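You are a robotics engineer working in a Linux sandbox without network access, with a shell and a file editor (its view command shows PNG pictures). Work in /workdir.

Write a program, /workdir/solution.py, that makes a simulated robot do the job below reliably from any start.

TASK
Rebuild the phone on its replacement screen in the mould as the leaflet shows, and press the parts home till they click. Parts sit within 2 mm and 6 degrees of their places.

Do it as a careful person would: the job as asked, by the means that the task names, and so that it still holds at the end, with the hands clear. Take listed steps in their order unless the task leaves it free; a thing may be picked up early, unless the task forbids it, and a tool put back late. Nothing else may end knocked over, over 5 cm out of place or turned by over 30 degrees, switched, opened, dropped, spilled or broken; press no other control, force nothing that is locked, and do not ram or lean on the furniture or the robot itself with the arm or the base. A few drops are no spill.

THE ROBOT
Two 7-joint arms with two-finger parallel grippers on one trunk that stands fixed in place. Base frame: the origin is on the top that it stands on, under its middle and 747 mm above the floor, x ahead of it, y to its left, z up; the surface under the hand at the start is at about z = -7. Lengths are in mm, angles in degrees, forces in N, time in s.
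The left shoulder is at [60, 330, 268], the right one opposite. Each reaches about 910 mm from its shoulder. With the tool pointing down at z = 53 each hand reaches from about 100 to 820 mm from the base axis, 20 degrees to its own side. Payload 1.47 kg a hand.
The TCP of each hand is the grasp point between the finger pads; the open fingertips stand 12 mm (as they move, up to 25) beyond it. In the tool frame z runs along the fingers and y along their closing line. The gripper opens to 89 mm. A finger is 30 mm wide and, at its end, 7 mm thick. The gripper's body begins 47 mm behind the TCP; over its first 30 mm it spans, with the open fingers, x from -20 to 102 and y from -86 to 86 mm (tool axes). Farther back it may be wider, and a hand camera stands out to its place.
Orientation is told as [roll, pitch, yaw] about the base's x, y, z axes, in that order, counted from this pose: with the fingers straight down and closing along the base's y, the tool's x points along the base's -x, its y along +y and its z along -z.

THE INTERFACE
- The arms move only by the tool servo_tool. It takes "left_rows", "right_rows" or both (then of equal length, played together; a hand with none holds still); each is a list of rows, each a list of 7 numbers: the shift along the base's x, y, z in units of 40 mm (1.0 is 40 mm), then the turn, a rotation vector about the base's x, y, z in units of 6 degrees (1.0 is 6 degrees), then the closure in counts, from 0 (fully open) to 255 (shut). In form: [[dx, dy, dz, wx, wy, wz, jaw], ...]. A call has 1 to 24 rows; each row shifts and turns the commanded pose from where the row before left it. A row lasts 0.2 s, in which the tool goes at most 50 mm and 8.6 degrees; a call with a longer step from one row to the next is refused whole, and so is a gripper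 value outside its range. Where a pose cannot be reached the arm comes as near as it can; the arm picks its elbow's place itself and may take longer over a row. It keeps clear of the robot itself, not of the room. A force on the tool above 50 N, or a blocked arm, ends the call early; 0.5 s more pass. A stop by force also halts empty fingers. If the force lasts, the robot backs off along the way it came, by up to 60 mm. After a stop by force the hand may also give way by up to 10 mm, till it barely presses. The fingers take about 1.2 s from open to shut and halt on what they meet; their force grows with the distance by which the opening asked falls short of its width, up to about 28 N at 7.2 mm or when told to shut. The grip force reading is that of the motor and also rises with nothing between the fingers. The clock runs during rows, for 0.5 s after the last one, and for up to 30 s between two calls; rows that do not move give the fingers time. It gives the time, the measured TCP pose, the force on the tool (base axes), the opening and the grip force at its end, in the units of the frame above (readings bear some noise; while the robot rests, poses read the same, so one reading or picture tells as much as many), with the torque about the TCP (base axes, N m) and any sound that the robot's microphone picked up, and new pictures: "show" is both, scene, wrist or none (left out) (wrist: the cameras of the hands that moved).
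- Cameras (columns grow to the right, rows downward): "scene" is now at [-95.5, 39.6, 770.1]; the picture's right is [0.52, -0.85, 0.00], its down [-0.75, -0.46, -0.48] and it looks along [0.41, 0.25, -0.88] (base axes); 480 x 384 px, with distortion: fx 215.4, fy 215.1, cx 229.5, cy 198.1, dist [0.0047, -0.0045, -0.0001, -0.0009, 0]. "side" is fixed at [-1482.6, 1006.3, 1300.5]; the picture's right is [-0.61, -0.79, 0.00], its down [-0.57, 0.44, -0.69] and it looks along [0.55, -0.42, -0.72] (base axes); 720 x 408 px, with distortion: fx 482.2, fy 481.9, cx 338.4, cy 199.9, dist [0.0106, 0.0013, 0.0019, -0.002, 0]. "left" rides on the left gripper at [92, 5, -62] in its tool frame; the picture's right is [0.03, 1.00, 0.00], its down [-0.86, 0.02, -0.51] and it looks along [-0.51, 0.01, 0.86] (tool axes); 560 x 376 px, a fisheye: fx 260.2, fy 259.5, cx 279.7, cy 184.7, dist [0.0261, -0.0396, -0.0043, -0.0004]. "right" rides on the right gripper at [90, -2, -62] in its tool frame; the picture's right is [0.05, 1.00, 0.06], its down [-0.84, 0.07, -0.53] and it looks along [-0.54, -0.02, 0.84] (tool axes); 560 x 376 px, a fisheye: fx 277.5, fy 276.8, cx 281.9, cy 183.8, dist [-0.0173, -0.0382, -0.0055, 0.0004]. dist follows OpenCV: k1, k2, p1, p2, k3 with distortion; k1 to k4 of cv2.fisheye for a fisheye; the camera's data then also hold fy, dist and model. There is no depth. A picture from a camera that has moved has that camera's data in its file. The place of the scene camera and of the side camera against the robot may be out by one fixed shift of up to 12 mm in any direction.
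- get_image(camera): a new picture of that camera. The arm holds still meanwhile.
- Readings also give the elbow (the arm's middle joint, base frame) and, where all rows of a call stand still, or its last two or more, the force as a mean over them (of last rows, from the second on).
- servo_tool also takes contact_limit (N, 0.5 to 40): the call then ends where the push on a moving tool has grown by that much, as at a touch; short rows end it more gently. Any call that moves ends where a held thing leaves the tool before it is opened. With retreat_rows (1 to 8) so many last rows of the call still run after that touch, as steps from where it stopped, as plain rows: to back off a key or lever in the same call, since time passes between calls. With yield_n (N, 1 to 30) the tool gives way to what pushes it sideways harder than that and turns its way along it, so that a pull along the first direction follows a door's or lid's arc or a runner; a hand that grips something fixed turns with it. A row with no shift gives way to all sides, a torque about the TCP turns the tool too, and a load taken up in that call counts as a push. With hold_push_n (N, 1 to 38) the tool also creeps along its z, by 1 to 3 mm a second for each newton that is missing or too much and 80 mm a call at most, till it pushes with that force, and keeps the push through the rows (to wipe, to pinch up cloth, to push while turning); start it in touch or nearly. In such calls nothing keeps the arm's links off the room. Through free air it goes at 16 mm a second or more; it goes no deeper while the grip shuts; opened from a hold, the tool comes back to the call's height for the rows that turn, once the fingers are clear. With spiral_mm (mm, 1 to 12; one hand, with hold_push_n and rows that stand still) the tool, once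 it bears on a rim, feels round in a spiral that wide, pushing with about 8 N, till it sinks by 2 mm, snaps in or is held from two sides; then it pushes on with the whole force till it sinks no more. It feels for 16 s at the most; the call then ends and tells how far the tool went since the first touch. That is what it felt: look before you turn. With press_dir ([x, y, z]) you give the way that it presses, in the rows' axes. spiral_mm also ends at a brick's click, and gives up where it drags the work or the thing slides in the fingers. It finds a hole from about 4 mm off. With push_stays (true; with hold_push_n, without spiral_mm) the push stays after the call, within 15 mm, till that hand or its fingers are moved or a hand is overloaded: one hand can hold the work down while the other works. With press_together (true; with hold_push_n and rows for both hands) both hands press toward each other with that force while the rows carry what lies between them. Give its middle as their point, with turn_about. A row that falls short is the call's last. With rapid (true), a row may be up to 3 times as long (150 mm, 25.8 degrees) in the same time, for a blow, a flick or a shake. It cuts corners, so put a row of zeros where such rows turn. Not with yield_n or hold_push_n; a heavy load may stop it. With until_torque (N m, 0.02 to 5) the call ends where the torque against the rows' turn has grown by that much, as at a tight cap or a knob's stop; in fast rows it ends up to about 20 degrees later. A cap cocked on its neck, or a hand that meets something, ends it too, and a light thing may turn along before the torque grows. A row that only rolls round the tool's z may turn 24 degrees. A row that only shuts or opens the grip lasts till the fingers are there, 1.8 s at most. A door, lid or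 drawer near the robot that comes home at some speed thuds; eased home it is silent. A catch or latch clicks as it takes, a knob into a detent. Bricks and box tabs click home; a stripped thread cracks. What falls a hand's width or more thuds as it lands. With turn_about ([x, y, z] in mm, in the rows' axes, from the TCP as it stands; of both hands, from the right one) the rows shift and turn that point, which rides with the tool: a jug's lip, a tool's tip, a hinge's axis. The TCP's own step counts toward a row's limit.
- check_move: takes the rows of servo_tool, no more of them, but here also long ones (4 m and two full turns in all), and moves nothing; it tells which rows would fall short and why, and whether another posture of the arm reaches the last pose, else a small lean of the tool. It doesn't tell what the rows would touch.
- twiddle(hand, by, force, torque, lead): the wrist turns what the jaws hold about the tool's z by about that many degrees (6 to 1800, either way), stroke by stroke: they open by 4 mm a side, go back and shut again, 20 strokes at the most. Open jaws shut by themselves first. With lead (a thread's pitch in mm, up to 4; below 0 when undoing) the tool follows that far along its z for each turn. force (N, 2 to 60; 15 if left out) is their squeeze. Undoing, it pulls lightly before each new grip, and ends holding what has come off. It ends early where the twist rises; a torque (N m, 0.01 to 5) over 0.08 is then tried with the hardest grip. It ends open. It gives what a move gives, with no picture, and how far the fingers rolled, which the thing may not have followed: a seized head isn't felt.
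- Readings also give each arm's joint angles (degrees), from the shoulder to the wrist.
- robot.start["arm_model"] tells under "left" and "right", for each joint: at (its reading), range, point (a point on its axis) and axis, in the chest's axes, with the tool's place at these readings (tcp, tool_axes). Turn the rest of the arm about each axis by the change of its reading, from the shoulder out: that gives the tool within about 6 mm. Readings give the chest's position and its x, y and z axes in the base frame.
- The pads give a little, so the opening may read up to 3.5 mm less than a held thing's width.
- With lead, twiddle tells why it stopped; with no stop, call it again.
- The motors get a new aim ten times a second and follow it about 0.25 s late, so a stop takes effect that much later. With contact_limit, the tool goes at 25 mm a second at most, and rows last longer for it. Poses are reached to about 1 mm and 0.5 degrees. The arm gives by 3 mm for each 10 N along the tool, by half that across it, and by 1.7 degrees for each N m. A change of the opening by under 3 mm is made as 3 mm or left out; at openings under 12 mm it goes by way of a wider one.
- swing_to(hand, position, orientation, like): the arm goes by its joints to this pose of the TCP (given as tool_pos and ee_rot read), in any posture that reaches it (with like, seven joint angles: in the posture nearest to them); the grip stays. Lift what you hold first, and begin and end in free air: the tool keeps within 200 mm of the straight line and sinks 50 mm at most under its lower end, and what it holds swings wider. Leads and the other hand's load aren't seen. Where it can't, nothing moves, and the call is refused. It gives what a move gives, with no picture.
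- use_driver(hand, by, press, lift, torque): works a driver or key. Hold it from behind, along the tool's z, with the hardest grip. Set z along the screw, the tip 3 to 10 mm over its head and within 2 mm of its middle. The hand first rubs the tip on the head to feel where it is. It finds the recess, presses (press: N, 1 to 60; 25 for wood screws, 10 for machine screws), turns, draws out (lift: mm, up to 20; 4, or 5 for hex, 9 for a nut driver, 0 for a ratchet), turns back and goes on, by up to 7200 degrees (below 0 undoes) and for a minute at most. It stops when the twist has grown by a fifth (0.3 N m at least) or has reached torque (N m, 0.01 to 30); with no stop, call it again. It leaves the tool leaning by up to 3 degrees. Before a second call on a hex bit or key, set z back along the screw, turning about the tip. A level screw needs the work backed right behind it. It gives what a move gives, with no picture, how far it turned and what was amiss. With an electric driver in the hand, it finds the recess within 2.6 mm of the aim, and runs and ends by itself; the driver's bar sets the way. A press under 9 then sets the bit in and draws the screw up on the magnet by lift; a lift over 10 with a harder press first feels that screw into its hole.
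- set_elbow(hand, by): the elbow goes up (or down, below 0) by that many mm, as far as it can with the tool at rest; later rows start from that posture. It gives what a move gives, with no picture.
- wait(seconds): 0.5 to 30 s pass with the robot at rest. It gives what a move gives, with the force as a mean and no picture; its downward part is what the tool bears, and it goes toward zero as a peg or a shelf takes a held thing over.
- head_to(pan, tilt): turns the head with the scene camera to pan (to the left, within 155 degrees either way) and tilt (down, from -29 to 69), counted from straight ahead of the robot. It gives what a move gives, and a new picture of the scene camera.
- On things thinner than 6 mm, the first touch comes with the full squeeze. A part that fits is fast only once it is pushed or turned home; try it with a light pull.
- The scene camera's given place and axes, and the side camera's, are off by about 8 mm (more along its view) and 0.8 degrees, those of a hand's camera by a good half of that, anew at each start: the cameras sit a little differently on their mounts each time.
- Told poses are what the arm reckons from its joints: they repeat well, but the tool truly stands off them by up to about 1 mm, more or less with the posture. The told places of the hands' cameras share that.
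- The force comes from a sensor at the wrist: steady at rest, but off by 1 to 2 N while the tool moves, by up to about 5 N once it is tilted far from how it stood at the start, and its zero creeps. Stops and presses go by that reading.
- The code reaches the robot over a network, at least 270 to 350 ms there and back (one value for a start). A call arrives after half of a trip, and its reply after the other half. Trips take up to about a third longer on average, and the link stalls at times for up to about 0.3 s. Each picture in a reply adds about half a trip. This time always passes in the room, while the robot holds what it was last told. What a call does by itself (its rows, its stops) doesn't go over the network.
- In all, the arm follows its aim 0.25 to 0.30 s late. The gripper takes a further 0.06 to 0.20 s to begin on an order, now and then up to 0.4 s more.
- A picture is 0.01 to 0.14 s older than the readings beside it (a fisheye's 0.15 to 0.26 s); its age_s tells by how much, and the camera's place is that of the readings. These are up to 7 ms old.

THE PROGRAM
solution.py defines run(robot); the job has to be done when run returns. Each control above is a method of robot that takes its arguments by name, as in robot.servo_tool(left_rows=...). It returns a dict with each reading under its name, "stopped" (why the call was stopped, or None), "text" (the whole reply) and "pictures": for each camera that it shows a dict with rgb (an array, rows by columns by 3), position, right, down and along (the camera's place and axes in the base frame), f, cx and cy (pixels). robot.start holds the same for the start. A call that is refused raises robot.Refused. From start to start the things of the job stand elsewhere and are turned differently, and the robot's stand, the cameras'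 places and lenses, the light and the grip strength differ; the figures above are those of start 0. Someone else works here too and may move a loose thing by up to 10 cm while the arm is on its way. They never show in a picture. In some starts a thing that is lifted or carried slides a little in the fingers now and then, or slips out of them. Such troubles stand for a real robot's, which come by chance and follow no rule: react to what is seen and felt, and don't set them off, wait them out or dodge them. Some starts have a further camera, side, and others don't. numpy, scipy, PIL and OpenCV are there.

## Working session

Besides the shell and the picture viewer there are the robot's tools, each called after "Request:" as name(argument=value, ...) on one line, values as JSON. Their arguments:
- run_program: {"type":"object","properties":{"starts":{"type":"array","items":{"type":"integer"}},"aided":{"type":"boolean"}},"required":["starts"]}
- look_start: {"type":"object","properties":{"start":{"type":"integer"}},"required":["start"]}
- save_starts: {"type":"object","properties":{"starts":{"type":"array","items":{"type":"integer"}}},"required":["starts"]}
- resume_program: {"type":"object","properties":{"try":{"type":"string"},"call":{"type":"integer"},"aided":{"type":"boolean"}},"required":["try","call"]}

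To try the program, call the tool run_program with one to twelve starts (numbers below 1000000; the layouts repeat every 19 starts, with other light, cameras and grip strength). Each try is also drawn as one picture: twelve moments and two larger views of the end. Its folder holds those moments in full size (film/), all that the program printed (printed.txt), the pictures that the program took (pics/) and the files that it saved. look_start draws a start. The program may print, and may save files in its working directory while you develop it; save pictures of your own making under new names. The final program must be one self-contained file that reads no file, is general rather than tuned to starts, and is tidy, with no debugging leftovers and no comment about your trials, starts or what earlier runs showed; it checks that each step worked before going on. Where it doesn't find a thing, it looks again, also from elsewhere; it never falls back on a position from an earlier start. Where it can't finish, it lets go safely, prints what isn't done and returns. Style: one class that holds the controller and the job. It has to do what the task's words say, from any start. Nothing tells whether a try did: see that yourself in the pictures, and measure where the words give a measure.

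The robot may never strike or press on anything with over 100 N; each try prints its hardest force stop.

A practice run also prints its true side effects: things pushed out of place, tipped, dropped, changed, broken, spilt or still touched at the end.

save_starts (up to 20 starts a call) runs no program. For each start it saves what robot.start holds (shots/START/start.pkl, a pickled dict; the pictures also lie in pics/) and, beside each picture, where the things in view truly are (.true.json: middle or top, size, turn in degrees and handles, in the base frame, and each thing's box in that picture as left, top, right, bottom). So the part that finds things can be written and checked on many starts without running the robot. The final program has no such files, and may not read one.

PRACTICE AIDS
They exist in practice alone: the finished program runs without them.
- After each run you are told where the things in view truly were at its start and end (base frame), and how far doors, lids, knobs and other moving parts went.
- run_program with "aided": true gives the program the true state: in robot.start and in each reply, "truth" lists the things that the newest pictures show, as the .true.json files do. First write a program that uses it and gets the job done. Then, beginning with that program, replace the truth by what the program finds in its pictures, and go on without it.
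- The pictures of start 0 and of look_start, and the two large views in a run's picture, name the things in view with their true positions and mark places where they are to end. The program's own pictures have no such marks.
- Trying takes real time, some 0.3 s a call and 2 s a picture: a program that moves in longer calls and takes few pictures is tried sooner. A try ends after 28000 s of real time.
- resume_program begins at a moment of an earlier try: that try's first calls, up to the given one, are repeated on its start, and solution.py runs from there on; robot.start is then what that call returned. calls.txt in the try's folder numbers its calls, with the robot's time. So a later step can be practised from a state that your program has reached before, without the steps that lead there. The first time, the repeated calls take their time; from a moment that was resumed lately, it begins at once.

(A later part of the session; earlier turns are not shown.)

```bash
cd /workdir && cat src/p2_helpers.py src/p4_motion.py
```

```text
def wrap(angle, period=360.0):
    return (angle + period / 2) % period - period / 2


def unit(vector):
    return vector / np.linalg.norm(vector)


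def turn(rotation_vector):
    return Rotation.from_rotvec(rotation_vector, degrees=True).as_matrix()


def pose_at(position, yaw=0.0, axes=None):
    """A 4 x 4 pose from a position and either a yaw or a matrix of axes."""
    pose = np.eye(4)
    pose[:3, :3] = turn([0, 0, yaw]) if axes is None else axes
    pose[:3, 3] = position
    return pose


def carry(pose, points):
    return np.asarray(points, float) @ pose[:3, :3].T + pose[:3, 3]


def yaw_of(pose):
    return float(np.degrees(np.arctan2(pose[1, 0] - pose[0, 1], pose[0, 0] + pose[1, 1])))


def tilt_of(pose):
    return float(np.degrees(np.arccos(np.clip(pose[2, 2], -1, 1))))


def between(start, end):
    """The shift and the rotation vector that take one pose to another, in the axes of the first."""
    step = np.linalg.inv(start) @ end
    return np.r_[step[:3, 3], Rotation.from_matrix(step[:3, :3]).as_rotvec(degrees=True)]


def moved(pose, twist):
    return pose @ pose_at(twist[:3], axes=turn(twist[3:6]))


def raised(pose, height):
    return pose_at((0, 0, height)) @ pose


def levelled(pose):
    return pose_at(pose[:3, 3], yaw_of(pose))


def apart(first, second):
    """The distance between two places, seen from above."""
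    return float(np.hypot(first[0] - second[0], first[1] - second[1]))


def blur(image, sigma):
    return cv2.GaussianBlur(image, (0, 0), sigma)


def contrasts(image, vivid):
    """Brightness and two colour contrasts, the latter with a weight."""
    mix = np.array([[0.33, 0.34, 0.33], [0.8, -0.8, 0.0], [-0.35, -0.35, 0.7]]) * [[1], [vivid], [vivid]]
    return cv2.transform(image.astype(np.float32), mix)


def matte(image, level):
    """Colours less the white that they hold beyond a level, as glare does."""
    return image - np.maximum(np.min(image, axis=-1, keepdims=True) - level, 0)


def tones(image, vivid):
    """Contrasts on a scale that treats dark and bright things alike."""
    return contrasts(np.sqrt(np.maximum(image, 0) + 4), vivid)


def changes(now, then):
    """Where a picture shows colours that an earlier one from the same place did not show close by."""
    now, then = (tones(blur(image, 1.0), 3.0) for image in (now, then))
    return np.maximum(cv2.erode(then, None) - now, now - cv2.dilate(then, None)).max(-1) > 0.9


def off_colour(first, second, vivid):
    """What it counts against a match that two mean tones differ."""
    return 0.1 * np.maximum(np.abs(first - second) / np.float32([2, 0.4 * vivid, 0.4 * vivid]) - 1, 0).sum(-1)


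def agreement(cross, first, second):
    """The correlation of two patterns from their product and their energies; less where one is much stronger."""
    return 1.1 * cross / np.sqrt((first + 0.1 * second) * (second + 0.1 * first) + 1e-6)


def outline(x0, x1, y0, y1, radius):
    """The corners of a rectangle with rounded corners."""
    radius = min(radius, (x1 - x0) / 2, (y1 - y0) / 2)
    centres = [(x1 - radius, y1 - radius), (x0 + radius, y1 - radius),
               (x0 + radius, y0 + radius), (x1 - radius, y0 + radius)]
    arc = np.linspace(0, np.pi / 2, 1 if radius <= 0 else 3 if radius < 2 else 6)
    return np.array([(x + radius * np.cos(a + k * np.pi / 2), y + radius * np.sin(a + k * np.pi / 2))
                     for k, (x, y) in enumerate(centres) for a in arc])


def at_height(corners, z):
    return np.c_[corners, np.full(len(corners), z)]


def lattice(low, high, counts):
    """Points that fill a box."""
    return np.stack(np.meshgrid(*map(np.linspace, low, high, counts)), -1).reshape(-1, 3)


class PhoneBuilder:
    """The controller of the robot and the job that it does."""

    def __init__(self, robot):
        self.robot = robot
        self.reading = robot.start
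        self.aim = {hand: self.tool(hand) for hand in HANDS}
        self.jaw = {hand: 0 for hand in HANDS}
        self.scales = {hand: 1.0 for hand in HANDS}
        self.mount = {camera: np.eye(4) for camera in HANDS + ("scene",)}
        self.gain = {camera: np.ones(3, np.float32) for camera in self.mount}
        self.models = {}
        self.mould = {}
        self.phone = np.eye(4)
        self.places = {}
        self.stands = {}
        self.album = []
        self.close_shots = []
        self.last_seen = {name: 0 for name in ORDER}
        self.trails = {name: [] for name in ORDER}
        self.misses = {name: [] for name in ORDER}
        self.upturned = {name: False for name in ORDER}
        self.carried = {name: False for name in ORDER}
        self.seated = []
        self.attempts = 0
        self.tried = []
        self.clicked = False
        self.working = HANDS[0]
        self.records = []  # DEV
        self.drift = []  # DEV

    @property
    def scale(self):
        """The size of the phone against its drawing, as the working hand measures it."""
        return self.scales[self.working]

    # ---- Arms ----

    def tool(self, hand):
        """The measured pose of a TCP; its axes are those of the base when the fingers point down at yaw 0."""
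        axes = Rotation.from_euler("xyz", self.reading[hand + "_ee_rot"], degrees=True).as_matrix()
        return pose_at(self.reading[hand + "_tool_pos"], axes=axes)

    def opening(self, hand):
        return float(self.reading[hand + "_gripper_width"])

    def force(self, hand):
        return np.array(self.reading[hand + "_force"], float)

    def joints(self, hand):
        return np.array(self.reading[hand + "_joint angles"], float)

    def shoulder(self, hand):
        return np.array(self.robot.start["arm_model"][hand]["point"][0][:2], float)

    def polar(self, hand, position):
        """The distance and the bearing of a place from a shoulder."""
        x, y = np.asarray(position)[:2] - self.shoulder(hand)
        return float(np.hypot(x, y)), float(np.degrees(np.arctan2(y, x)))

    def around(self, hand, distance, bearing, z):
        return np.r_[self.shoulder(hand) + distance * turn([0, 0, bearing])[:2, 0], z]

    def wrist_for(self, hand, pose):
        """The angle of the last joint that a pose takes with the elbow up, counted like a yaw."""
        return wrap(yaw_of(pose) - self.polar(hand, pose[:3, 3])[1] + 180)

    def wrist_now(self, hand):
        joint = SIDE[hand] * self.joints(hand)[6]
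        return joint + wrap(self.wrist_for(hand, self.aim[hand]) - joint)

    def note(self, reply):
        """Keeps the readings of a reply, and whether a clip was heard."""
        self.reading = reply
        self.clicked |= any(sound in str(reply.get("heard")) for sound in ("snap", "click"))
        for line in reply["text"].split("\n"):  # DEV
            if not line.startswith(("left_", "right_", "chest", "head", "clock", "stops so far")) and "joints allow" not in line and "as much as was asked" not in line:  # DEV
                print("     |", reply["clock"], line.replace("the force on the tool changed by as much as was asked; the commanded pose now lies on the row's line, as far along as the tool got", "touch")[:260])  # DEV
        return reply

    def rows_to(self, hand, poses):
        rows, last = [], self.aim[hand]
        for pose in poses:
            spin = Rotation.from_matrix(pose[:3, :3] @ last[:3, :3].T).as_rotvec(degrees=True)
            rows.append([float(v) for v in np.r_[(pose[:3, 3] - last[:3, 3]) / 40, spin / 6]] + [self.jaw[hand]])
            last = pose
        return rows

    def play(self, hand, poses, show=None, **options):
        """Takes a hand through poses, one a row. Tells whether it got to the last."""
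        for first in range(0, len(poses), 24):
            chunk = poses[first:first + 24]
            if show and first + 24 >= len(poses):
                options["show"] = show
            reply = self.note(self.robot.servo_tool(**{hand + "_rows": self.rows_to(hand, chunk)}, **options))
            self.aim[hand] = chunk[-1].copy()
            short = "out of reach" in reply["text"] and np.abs(between(chunk[-1], self.tool(hand))).max() > 1.5
            if reply["stopped"] or short:
                self.aim[hand] = self.tool(hand)
                return False
        return True

    @staticmethod
    def line(start, end, stride):
        """Poses that lead straight from one pose to another."""
        twist = between(start, end)
        count = int(max(np.linalg.norm(twist[:3]) / stride, np.linalg.norm(twist[3:]) / min(8.0, stride))) + 1
        return [moved(start, twist * k / count) for k in range(1, count + 1)]

    def wrist_room(self, hand, wrist, margin=0.0):
        """The nearest place to a given one where a wrist has room beside both arms' bases."""
        for arm, nearest in ((OTHER[hand], NEAREST_OTHER), (hand, NEAREST)):
            distance, bearing = self.polar(arm, wrist)
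            wrist = self.around(arm, max(distance, nearest + margin), bearing, wrist[2])
        return wrist

    def leaned_in_reach(self, hand, pose, margin=1.0):
        """A pose leaned about its fingertips away from an arm's base, as far as the wrist needs there."""
        pivot = carry(pose, (0, 0, -22))
        for _ in range(3):
            wrist = carry(pose, (0, 0, WRIST_HEIGHT))
            axis = np.cross(unit(wrist - pivot), unit(self.wrist_room(hand, wrist, margin) - pivot))
            pose = pose_at(pivot, axes=turn(np.degrees(axis))) @ pose_at(-pivot) @ pose
        return pose

    def crossing(self, hand, start, end, wrist, stride):
        """Poses from one pose to another that keep off the arms' bases and the stop of the last joint."""
        bearings = [self.polar(hand, pose[:3, 3])[1] for pose in (start, end)]
        yaws = yaw_of(start) + np.array([0, bearings[1] - bearings[0] + self.wrist_for(hand, end) - wrist])
        track = np.linspace(*[np.r_[carry(pose, (0, 0, WRIST_HEIGHT))[:2], pose[2, 3], yaw,
                                    between(pose_at(pose[:3, 3], yaw), pose)[3:]]
                              for pose, yaw in zip((start, end), yaws)], 101)
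        track[:, :3] = [self.wrist_room(hand, place) for place in track[:, :3]]
        steps = np.diff(track, axis=0)
        effort = np.r_[0, np.cumsum(np.maximum(np.linalg.norm(steps[:, :3], axis=1) / stride
                                               + np.linalg.norm(steps[:, 4:], axis=1) * 4 / stride,
                                               np.linalg.norm(steps[:, 3:], axis=1) / 7.5) + 1e-9)]
        marks = np.linspace(0, effort[-1], int(effort[-1]) + 2)[1:-1]
        poses = []
        for row in np.array([np.interp(marks, effort, column) for column in track.T]).T:
            axes = turn([0, 0, row[3]]) @ turn(row[4:])
            poses.append(pose_at(row[:3] - WRIST_HEIGHT * axes[:, 2] * (1, 1, 0), axes=axes))
        return poses + self.line(poses[-1] if poses else start, end, 1.05 * stride)

    def route(self, hand, goal, height, start=None, stride=40.0):
        """Poses that lead up to a height if need be, across and down to a goal."""
        wrist = self.wrist_now(hand) if start is None else self.wrist_for(hand, start)
        start = self.aim[hand] if start is None else start
        above_start, above_goal = start.copy(), goal.copy()
        above_start[2, 3], above_goal[2, 3] = max(start[2, 3], height), max(goal[2, 3], height)
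        poses = self.line(start, above_start, 20.0) if start[2, 3] < height else []
        poses += self.crossing(hand, above_start, above_goal, wrist, stride)
        return poses + ([above_goal] + self.line(above_goal, goal, 15.0) if goal[2, 3] < height else [])

    def swing(self, hand, pose):
        """Takes an arm by its joints to a pose, with the elbow up."""
        bearing = self.polar(hand, pose[:3, 3])[1]
        like = [-SIDE[hand] * bearing, -15, 0, 140, 0, 55, SIDE[hand] * self.wrist_for(hand, pose)]
        try:
            self.note(self.robot.swing_to(hand=hand, position=[float(v) for v in pose[:3, 3]],
                                          orientation=[0.0, 0.0, yaw_of(pose)], like=[float(v) for v in like]))
        except self.robot.Refused as refusal:
            print("swing refused", refusal)  # DEV
            return False
        self.aim[hand] = self.tool(hand) if self.reading["stopped"] else pose.copy()
        return not self.reading["stopped"]

    def jaws(self, hand, opening):
        jaw = int(round(255 * (1 - opening / FULL_OPENING)))
        if jaw != self.jaw[hand]:
            self.jaw[hand] = jaw
            self.play(hand, [self.aim[hand]] * 2)

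    def feel(self, hand, goal, stride=1.0):
        """Moves a hand slowly toward a pose. Tells whether it touched something on the way."""
        self.play(hand, self.line(self.aim[hand], goal, stride) + [goal] * 2, contact_limit=2.0)
        if not self.reading["stopped"] and np.abs(between(goal, self.tool(hand))).max() > 2.5:
            self.aim[hand] = self.tool(hand)
            raise RuntimeError(f"the {hand} hand does not get to its place")
        return bool(self.reading["stopped"])

    def travel(self, hand, goal, show=None):
        """Takes an empty hand over the work to a pose and lets it come to rest. Tells whether it got there."""
        pad = self.mould[hand][2, 3]
        height = pad + (150 if self.aim[hand][2, 3] > pad + 250 else 47)
        arrived = self.play(hand, self.route(hand, goal, height) + [goal] * (4 if show else 2), show)
        if self.reading["stopped"]:
            raise RuntimeError(f"the {hand} hand was stopped: {self.reading['stopped']}")
        self.drift.append((hand[0], *(self.tool(hand) - self.aim[hand])[:3, 3].round(1).tolist()))  # DEV
        self.trim(hand)
        return arrived

    def trim(self, hand):
        """Draws the reckoned aim toward the pose of a hand at rest in free air, as sums of rows drift."""
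        self.aim[hand] = moved(self.aim[hand], between(self.aim[hand], self.tool(hand)) / 2)

    def shot(self, hand):
        return self.make_shot(hand, self.reading["pictures"][hand], self.tool(hand), self.opening(hand))

    def look(self, hand, goal):
        """A picture from a pose, or from as near to it as the arm gets."""
        if not self.travel(hand, goal, show="wrist"):
            self.play(hand, [self.aim[hand]] * 4, show="wrist")
        return self.shot(hand)

    def on_table(self, points):
        """Places in the mould's axes: x runs along the table, and y back toward the leaflet and the wall."""
        return carry(np.linalg.inv(self.mould[self.working]), points)

    def strain(self, hand, pose):
        """How awkward a pose is for an arm; infinite where it is out of reach."""
        reach, room = (self.polar(arm, carry(pose, (0, 0, WRIST_HEIGHT)))[0] for arm in (hand, OTHER[hand]))
        wrist = abs(self.wrist_for(hand, pose))
        if not NEAREST < reach < FARTHEST or room < NEAREST_OTHER or wrist > 165:
            return np.inf
        body = carry(pose, [(-120, 0, 60), (-60, 0, 60), (0, 25, 30), (0, -25, 30)])
        gap = min(self.polar(arm, point)[0] for arm in HANDS for point in body[1:])
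        inward = np.degrees(pose[:2, 2] @ unit(self.shoulder(hand) - pose[:2, 3]))
        straight_wrist = inward - np.interp(reach, (350, 700), (9, 32))
        excess = np.array([tilt_of(pose), straight_wrist, reach - 670, 120 - gap, wrist - 120,
                           self.on_table(body[0])[1] - 130])
        return float(np.maximum(excess, 0) @ (0.12, 0.5, 0.08, 0.2, 0.04, 0.02))

    def twist(self, hand):
        """How far the upper arm or the forearm is rolled away from the posture with the elbow up."""
        return np.abs(self.joints(hand)[[2, 4]] * (1, 0.6)).max()

    def parking(self, hand, places):
        """The cost and the bearing of the best way to keep an arm clear of the other one's work at some places."""
        work = np.concatenate([np.linspace(self.shoulder(OTHER[hand]), place[:2], 8) for place in places])
        now = self.polar(hand, self.aim[hand][:3, 3])[1]
        options = []
        for bearing in SIDE[hand] * np.arange(-60, 111, 10):
            gaps = np.array([np.linalg.norm(work - self.around(hand, distance, bearing, 0)[:2], axis=1).min()
                             for distance in (300, -85)])
            x, y, _ = self.on_table([self.around(hand, 300, angle, 0) for angle in np.linspace(now, bearing, 10)]).T
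            excess = np.r_[(300, 220) - gaps, y.max() - max(200, y[0] + 1), abs(x[-1]) - 520, abs(bearing - now)]
            options.append((np.maximum(excess, 0) @ (1 / 15, 1 / 30, 1 / 3, 1 / 100, 1 / 1000), bearing))
        return min(options)

    def park(self, hand, bearing=None):
        """Lifts a hand high over the work, draws it in with its elbow up, and feels its way round to a bearing."""
        now = SIDE[hand] * max(SIDE[hand] * self.polar(hand, self.aim[hand][:3, 3])[1], -60)
        wrist = float(np.clip(self.wrist_now(hand), -80, 80))
        low, high, aside = (pose_at(self.around(hand, 300, angle, z), angle + 180 + wrist)
                            for angle, z in ((now, 370), (now, 470), (now if bearing is None else bearing, 470)))
        if self.aim[hand][2, 3] < 350:
            self.play(hand, self.route(hand, low, min(self.aim[hand][2, 3] + 40, 370)))
        if np.abs(between(self.aim[hand], high)).max() > 5:
            self.play(hand, self.route(hand, high, 0) + [high] * 2)
        if self.twist(hand) > 35:
            self.swing(hand, high)
        if np.abs(between(self.aim[hand], aside)).max() > 5:
            self.play(hand, self.route(hand, aside, 0), contact_limit=15.0)
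            if self.reading["stopped"]:
                self.play(hand, self.route(hand, high, 0, stride=10.0)[:4])

    def make_room(self, hand, places):
        """Parks the other arm away from where a hand is going to work."""
        self.working = hand
        self.park(OTHER[hand], self.parking(OTHER[hand], places)[1])
        if self.twist(hand) > 55:
            self.park(hand)
```

```bash
cd /workdir && cat src/p5_find.py
```

```text
    # ---- Finding things ----

    def record(self, tag, name, shots, **more):  # DEV
        import pickle  # DEV
        hand = shots[0].camera  # DEV
        self.records.append(dict(tag=tag, name=name, hand=hand, mount=self.mount[hand].copy(), scale=self.scale, gain=self.gain[hand].copy(), clock=self.reading["clock"], mould=self.mould.get(hand), phone=self.phone.copy(), seated=list(self.seated), truth=self.reading.get("truth"),  # DEV
                                 shots=[dict(lens={k: v for k, v in s.lens.items() if k != "rgb"}, tool=s.tool, opening=s.opening, total=int(s.lens["rgb"].sum())) for s in shots], **more))  # DEV
        pickle.dump(self.records, open("records.pkl", "wb"))  # DEV

    def view(self, hand, target, wrist, height=55.0, offset=35.0):
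        """A picture of a place from a height, with the camera on the side that an angle of the wrist gives."""
        yaw = self.polar(hand, target)[1] + 180 + wrist
        position = target + turn([0, 0, yaw]) @ (offset, 0, height)
        position[2] = max(position[2], self.mould[hand][2, 3] + 48)
        for arm, nearest, farthest in ((OTHER[hand], NEAREST_OTHER + 45, np.inf), (hand, NEAREST + 5, FARTHEST - 35)):
            distance, bearing = self.polar(arm, position)
            position = self.around(arm, np.clip(distance, nearest, farthest), bearing, position[2])
        shot = self.look(hand, pose_at(position, yaw))
        self.album.append(SimpleNamespace(hand=hand, picture=shot.lens, tool=shot.tool, opening=shot.opening,
                                          centre=np.array(target), radius=45 + 0.7 * height, handled=[]))
        return shot

    def two_views(self, hand, target):
        side = 1 if self.wrist_now(hand) > 0 else -1
        return [self.view(hand, target, side * wrist) for wrist in (80, -80)]

    def nearer_hand(self, place):
        return min(HANDS, key=lambda hand: self.polar(hand, place)[0])

    def find_mould(self):
        """Finds the mould roughly with the head camera, turning the head and the arms aside if need be."""
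        picture = self.robot.start["pictures"]["scene"]
        for pan, bearing in ((0, 10), (35, -20), (-35, 40), (0, 60), (None, None)):
            shot = self.make_shot("scene", picture)
            for peak in self.search(shot, "mould", np.array([280, 0, 15.0]), 520, 6):
                match = self.fit([shot], self.model("mould"), peak.pose, (20, 20, 0.01, 0.01, 0.01, 10), (1, 1))
                print("scene", match.pose[:3, 3].round(), round(yaw_of(match.pose)), round(match.likeness, 2))  # DEV
                if match.likeness > VERY_LIKE:
                    self.mould = {hand: match.pose.copy() for hand in HANDS}
                    return
            if pan is not None:
                for hand in HANDS:
                    self.park(hand, SIDE[hand] * bearing)
                picture = self.note(self.robot.head_to(pan=pan, tilt=62))["pictures"]["scene"]
        raise RuntimeError("the mould was not found")

    def calibrate(self, hand):
        """Measures the mould, its size and the place of a hand's camera together, from all round and by touch."""
        model, centre = self.model("mould"), self.mould[hand][:3, 3].copy()
        self.make_room(hand, [centre])
        self.jaws(hand, FULL_OPENING)
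        side = 1 if self.wrist_now(hand) > 0 else -1
        shots = [self.view(hand, centre, side * wrist, height, offset) for wrist, height, offset in
                 ((135, 110, 10), (85, 60, 30), (30, 130, 20), (-30, 60, 10), (-85, 100, 35), (-135, 60, 10))]
        self.mount[hand] = np.eye(4)
        matches = [(shot, self.fit([shot], model, peak.pose, (10, 10, 10, 0.01, 0.01, 8), (6, 3)))
                   for shot in shots for peak in self.search(shot, "mould", centre, 60, 1)]
        print("cal", hand, [round(m.likeness, 2) for _, m in matches], end=" ")  # DEV
        sightings = [(shot.told[:3, :3], match.pose) for shot, match in matches if match.likeness > LIKE]
        if len(sightings) < 2:
            raise RuntimeError(f"the {hand} hand does not see the mould")
        table = np.vstack([np.c_[np.eye(3), -axes] for axes, _ in sightings] + [0.1 * np.eye(3, 6, 3)])
        places = np.concatenate([pose[:3, 3] for _, pose in sightings] + [np.zeros(3)])
        centre, shift = np.linalg.lstsq(table, places, rcond=None)[0].reshape(2, 3)
        self.mount[hand] = pose_at(shift)
        match = SimpleNamespace(pose=pose_at(centre, yaw_of(sum(pose for _, pose in sightings))))
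        for levels in ((6, 4, 2), (1,)):
            match = self.fit(shots, model, match.pose, (12, 12, 12, 0.01, 0.01, 5), levels, calibrate=True, resize=True)
            for shot in shots:
                shot.clear = self.clear_pixels(shot)
        if match.likeness < LIKE:
            raise RuntimeError(f"the {hand} hand does not see the mould")
        self.mould[hand] = match.pose
        self.gain[hand] *= match.gain
        error = self.pad_height(hand) - match.pose[2, 3]
        self.mould[hand] = raised(match.pose, error)
        self.mount[hand][:3, 3] += shots[0].told[2, :3] * error
        print(self.mould[hand][:3, 3].round(2), round(yaw_of(match.pose), 2), between(np.eye(4), self.mount[hand]).round(2), round(self.scale, 4), round(match.likeness, 2))  # DEV
        self.record("cal", "mould", shots, pose=self.mould[hand])  # DEV

    def pad_height(self, hand):
        """Feels how high the mould's pad is, or its plate where the pad is too near an arm's base."""
        spots = [(self.leaned_in_reach(hand, self.mould[hand] @ pose_at((0, y * self.scale, 50), yaw)), level)
                 for y, level in ((0, 0.0), (40, PLATE), (-40, PLATE)) for yaw in (0, 180)]
        above, level = min(spots, key=lambda spot: self.strain(hand, spot[0]) - spot[1] / 20)
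        self.jaws(hand, 0)
        self.travel(hand, above)
        above = self.aim[hand]
        if not self.feel(hand, raised(above, level - 42), 2.0):
            raise RuntimeError(f"the {hand} hand does not feel the mould")
        self.play(hand, [raised(self.tool(hand), 4)] * 3)
        self.feel(hand, raised(self.aim[hand], -9), 0.7)
        height = self.fingertips(self.tool(hand), 0)[:, 2].min() - level * self.scale
        self.travel(hand, above)
        return height

    def overview(self, x, y, hand=None):
        """A picture from high over a spot on the table."""
        centre = carry(self.mould[self.working], (x, y, PEDESTAL))
        hand = hand or self.nearer_hand(centre)
        self.make_room(hand, [centre])
        self.jaws(hand, FULL_OPENING)
        wrist = 0 if self.polar(hand, centre)[0] < 250 else self.wrist_now(hand).clip(-80, 80)
        return self.view(hand, centre, wrist, 170, -10)

    def survey(self):
        """Looks over the trays on both sides of the mould, and notes where each part lies."""
        best = {name: 0.4 for name in ORDER}
        for x in (-370, -200, 200, 370):
            shot, page = self.overview(x, 0), self.album[-1]
            self.record("survey", None, [shot], centre=page.centre)  # DEV
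            for name in ORDER:
                for peak in self.search(shot, name, page.centre, page.radius, 1) if best[name] < 0.88 else ():
                    if peak.score > best[name]:
                        best[name], self.places[name] = peak.score, peak.pose
        for name, place in self.places.items():
            self.stands[name], self.trails[name], self.last_seen[name] = place, [place[:3, 3]], len(self.album)
        print("survey", {n: (round(best[n], 2), *self.places[n][:2, 3].round().astype(int).tolist(), round(yaw_of(self.places[n]))) for n in self.places})  # DEV

    def backdrop(self, hand, pose):
        """What lies under a part that is at the mould."""
        if np.linalg.norm(pose[:3, 3] - self.mould[hand][:3, 3]) < 150:
            return self.model("mould", *self.seated), self.mould[hand] @ self.phone
        return None

    def seat(self, hand, name):
        """Where a part is let go: in the phone or, if it is upside down, over the plate's edge, which tips it over."""
        if not self.upturned[name]:
            return self.mould[hand] @ self.phone @ pose_at(np.multiply(SEATS[name], self.scale))
        y = (SHAPES["mould"][0][4] + OVERHANG * self.model(name).corners[:, 1].max()) * self.scale
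        front, back = (self.mould[hand] @ pose_at((0, side * y, PLATE + TUMBLE)) for side in (-1, 1))
        return front if min(self.polar(arm, front[:3, 3])[0] for arm in HANDS) > 220 else back

    def either_way_up(self, name):
        """Sets a part's model on each of the faces in turn that the part may have landed on."""
        for upturned in (True, False) if name in POCKETED and self.carried[name] else (False,):
            self.upturned[name] = upturned
            yield upturned

    def shows_colour(self, shots, name, pose):
        """Tells whether the middle of a small part is coloured, as it is on the top alone."""
        top = self.model(name).corners[:, 2].max()
        points = carry(pose, lattice((-1, -1, top), (1, 1, top), (3, 3, 1)))[None]
        return any(np.ptp(self.sample(shot, points)[0].mean((0, 1))) > 22 for shot in shots)

    def measure_phone(self, hand, shots):
        """Measures the mould anew, and where the phone lies in its play."""
        built = self.model("mould", *self.seated)
        whole = self.fit(shots, built, self.mould[hand], (1, 1, 0.3, 0.01, 0.01, 0.5), (3, 2))
        if whole.likeness < LIKE:
            print("   mould unlike", round(whole.likeness, 2))  # DEV
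            return
        self.mould[hand] = whole.pose
        if "frame" in self.seated and len(shots) > 1:
            phone = self.fit(shots, self.model(*self.seated), whole.pose @ self.phone,
                             (0.7, 0.7, 0.01, 0.01, 0.01, 0.7), (2, 1), (self.model("mould"), whole.pose))
            if phone.visible > 0.4 and phone.likeness > LIKE:
                self.phone = np.linalg.inv(whole.pose) @ phone.pose

    def settle_fit(self, shots, name, guess, spread, backdrop, tilt=(12, 12)):
        """Fits a part at the slope of a guess, or at another slope where that matches clearly better."""
        model = self.model(name)
        levels = (3, 2, 1) if np.ptp(model.corners[:, :2], axis=0).min() > 15 else (2, 1)
        level = self.fit(shots, model, guess, (*spread[:3], 0.01, 0.01, spread[3]), levels, backdrop)
        sloping = self.fit(shots, model, guess, (*spread[:3], *tilt, spread[3]), (2, 1), backdrop, start=level.pose)
        return sloping if sloping.likeness > level.likeness + 0.02 else level

    def pick_out(self, shots, name, guess, backdrop):
        """The best match of a part anywhere near a guess in two pictures, at any height."""
        model, matches = self.model(name), []
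        pad = self.mould[shots[0].camera][2, 3]
        for shot, other in (shots, shots[::-1]):
            eye = self.eye(shot)[:3, 3]
            for peak in self.search(shot, name, guess[:3, 3], 30, 2):
                ray = peak.pose[:3, 3] - eye
                poses = [pose_at(eye + ray * (pad + z - eye[2]) / ray[2], yaw_of(peak.pose))
                         for z in np.arange(MAT, HOVER, 3.0)]
                pose = max(poses, key=lambda pose: self.compare(other, model, pose, 3).likeness)
                matches.append(self.settle_fit(shots, name, pose, (4, 4, 4, 12), backdrop))
        return matches

    def locate(self, hand, name):
        """Measures a part from close by. Tells whether it is about where it was thought to be."""
        last = self.places.pop(name)
        guess, middle = levelled(last), last[:3, 3]
        self.make_room(hand, [middle, self.mould[hand][:3, 3]])
        shots = self.close_shots = self.two_views(hand, middle)
        if self.backdrop(hand, guess):
            self.measure_phone(hand, [self.without(shot, name, guess) for shot in shots])
        backdrop = self.backdrop(hand, guess)
        body = self.model(name).boxes[0].mean(0) * (1, 1, 0) * self.scale
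        guesses = [guess, guess @ pose_at(body, SYMMETRY.get(name, 360) / 2) @ pose_at(-body), last]
        matches = [(self.settle_fit(shots, name, pose, (4, 4, 4, 15), backdrop), upturned)
                   for upturned in self.either_way_up(name) for pose in guesses[:2 + (tilt_of(last) > 6)]]
        if max(match.credit - 0.15 * upturned for match, upturned in matches) < VERY_LIKE:
            matches += [(match, upturned) for upturned in self.either_way_up(name)
                        for match in self.pick_out(shots, name, guess, backdrop)]
        for match, upturned in matches:
            if name in POCKETED and match.credit > LIKE:
                self.upturned[name] = upturned
                match.credit -= 0.25 * (self.shows_colour(shots, name, match.pose) == upturned)
                match.credit -= upturned and self.suspicion(hand, name, match)
        best, upturned = matches[np.argmax([match.credit - apart(match.pose[:3, 3], middle) / 300 - 0.05 * upturned
                                            for match, upturned in matches])]
        print(" locate", name, hand, "UP" * upturned, [str(round(m.credit, 2)) + "u" * u for m, u in matches].__str__().replace("'", ""), "off guess", between(guess, best.pose).round(1), "z", round(best.pose[2, 3] - self.mould[hand][2, 3], 2))  # DEV
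        self.record("locate", name, shots, guess=guess, pose=best.pose, likeness=best.likeness, upturned=upturned)  # DEV
        if best.credit < LIKE:
            self.misses[name].append(middle)
            return False
        self.places[name], self.upturned[name] = best.pose, upturned
        for page in self.album:
            page.handled.append((name, best.pose))
        return apart(best.pose[:3, 3], middle) < 25

    def old_shot(self, page):
        """The picture on a page of the album, less the parts that have been handled since."""
        shot = self.make_shot(page.hand, page.picture, page.tool, page.opening)
        for name, pose in page.handled:
            shot = self.without(shot, name, pose, 2.5)
        return shot

    def suspicion(self, hand, name, match, earlier=None):
        """What speaks against a match for a lost part: that it is a bare pedestal, or was there before the loss."""
        middle = match.pose[:3, 3]
        pages = [page for page in self.album[:self.last_seen[name]] if apart(page.centre, middle) < page.radius]
        against = 0.4 * (self.upturned[name] and any(apart(stand[:3, 3], middle) < 8 for stand in self.stands.values()))
        if earlier or pages:
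            before = self.fit([earlier or self.old_shot(pages[-1])], self.model(name), match.pose,
                              (2, 2, 0.01, 0.01, 0.01, 3), (2, 1), self.backdrop(hand, match.pose))
            against += max(before.likeness * np.sqrt(before.visible) - match.likeness + 0.35, 0)
        return against

    def second_looks(self, name):
        """Pictures of where a lost part may be, each with its page and, if there is one, the same view before."""
        pages = self.album[:self.last_seen[name]]
        numbers = []
        for point in self.trails[name]:
            numbers += [k for k, page in enumerate(pages) if apart(page.centre, point) < page.radius - 10][:-3:-1]
        numbers += [k for k, page in enumerate(pages) if page.radius > 150][:4]
        for page in (pages[k] for k in dict.fromkeys(numbers)):
            self.make_room(page.hand, [page.centre])
            self.jaws(page.hand, np.clip(page.opening, 0, FULL_OPENING))
            yield self.look(page.hand, page.tool), page, self.old_shot(page)
        for x, y in product(range(-450, 451, 150), (-90, 60)):
            yield self.overview(x, y), self.album[-1], None

    def sightings(self, name, shot, page, earlier):
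        """Where a picture seems to show a lost part: a score, a pose and whether it is upside down, for each place."""
        mould = self.mould[page.hand][:3, 3]
        for upturned in self.either_way_up(name):
            peaks = self.search(shot, name, np.r_[page.centre[:2], mould[2] + TRAY], page.radius, 4, earlier)
            if apart(page.centre, mould) < page.radius + 40:
                peaks += self.search(shot, name, mould + (0, 0, PHONE), 70, 2, earlier)
            for peak in peaks:
                match = self.settle_fit([shot], name, peak.pose, (4, 4, 4, 12), self.backdrop(page.hand, peak.pose))
                doubts = upturned + 2 * sum(apart(miss, match.pose[:3, 3]) < 20 for miss in self.misses[name])
                astray = min((apart(point, match.pose[:3, 3]) for point in self.trails[name]), default=0)
                score = match.credit + peak.bonus - 0.1 * doubts - min(astray / 1000, 0.2)
                if score > 0.3:
                    yield score - self.suspicion(page.hand, name, match, earlier) * self.carried[name], match.pose, upturned

    def look_round(self, name):
        """Looks for a lost part back along its way and then all over the mat, less choosy with each picture."""
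        best = (0.3, None, False)
        for count, (shot, page, earlier) in enumerate(self.second_looks(name)):
            best = max([best, *self.sightings(name, shot, page, earlier)], key=lambda sighting: sighting[0])
            self.record("again", name, [shot] + [earlier] * bool(earlier), centre=page.centre, radius=page.radius, pose=best[1], handled=list(page.handled))  # DEV
            if best[0] > 0.97 - 0.02 * count:
                break
        if best[1] is None:
            raise LookupError(f"the {name} was not found")
        print("   sighting", count, round(best[0], 2), best[1][:3, 3].round(), "UP" * best[2])  # DEV
        self.places[name], self.upturned[name] = best[1:]
```

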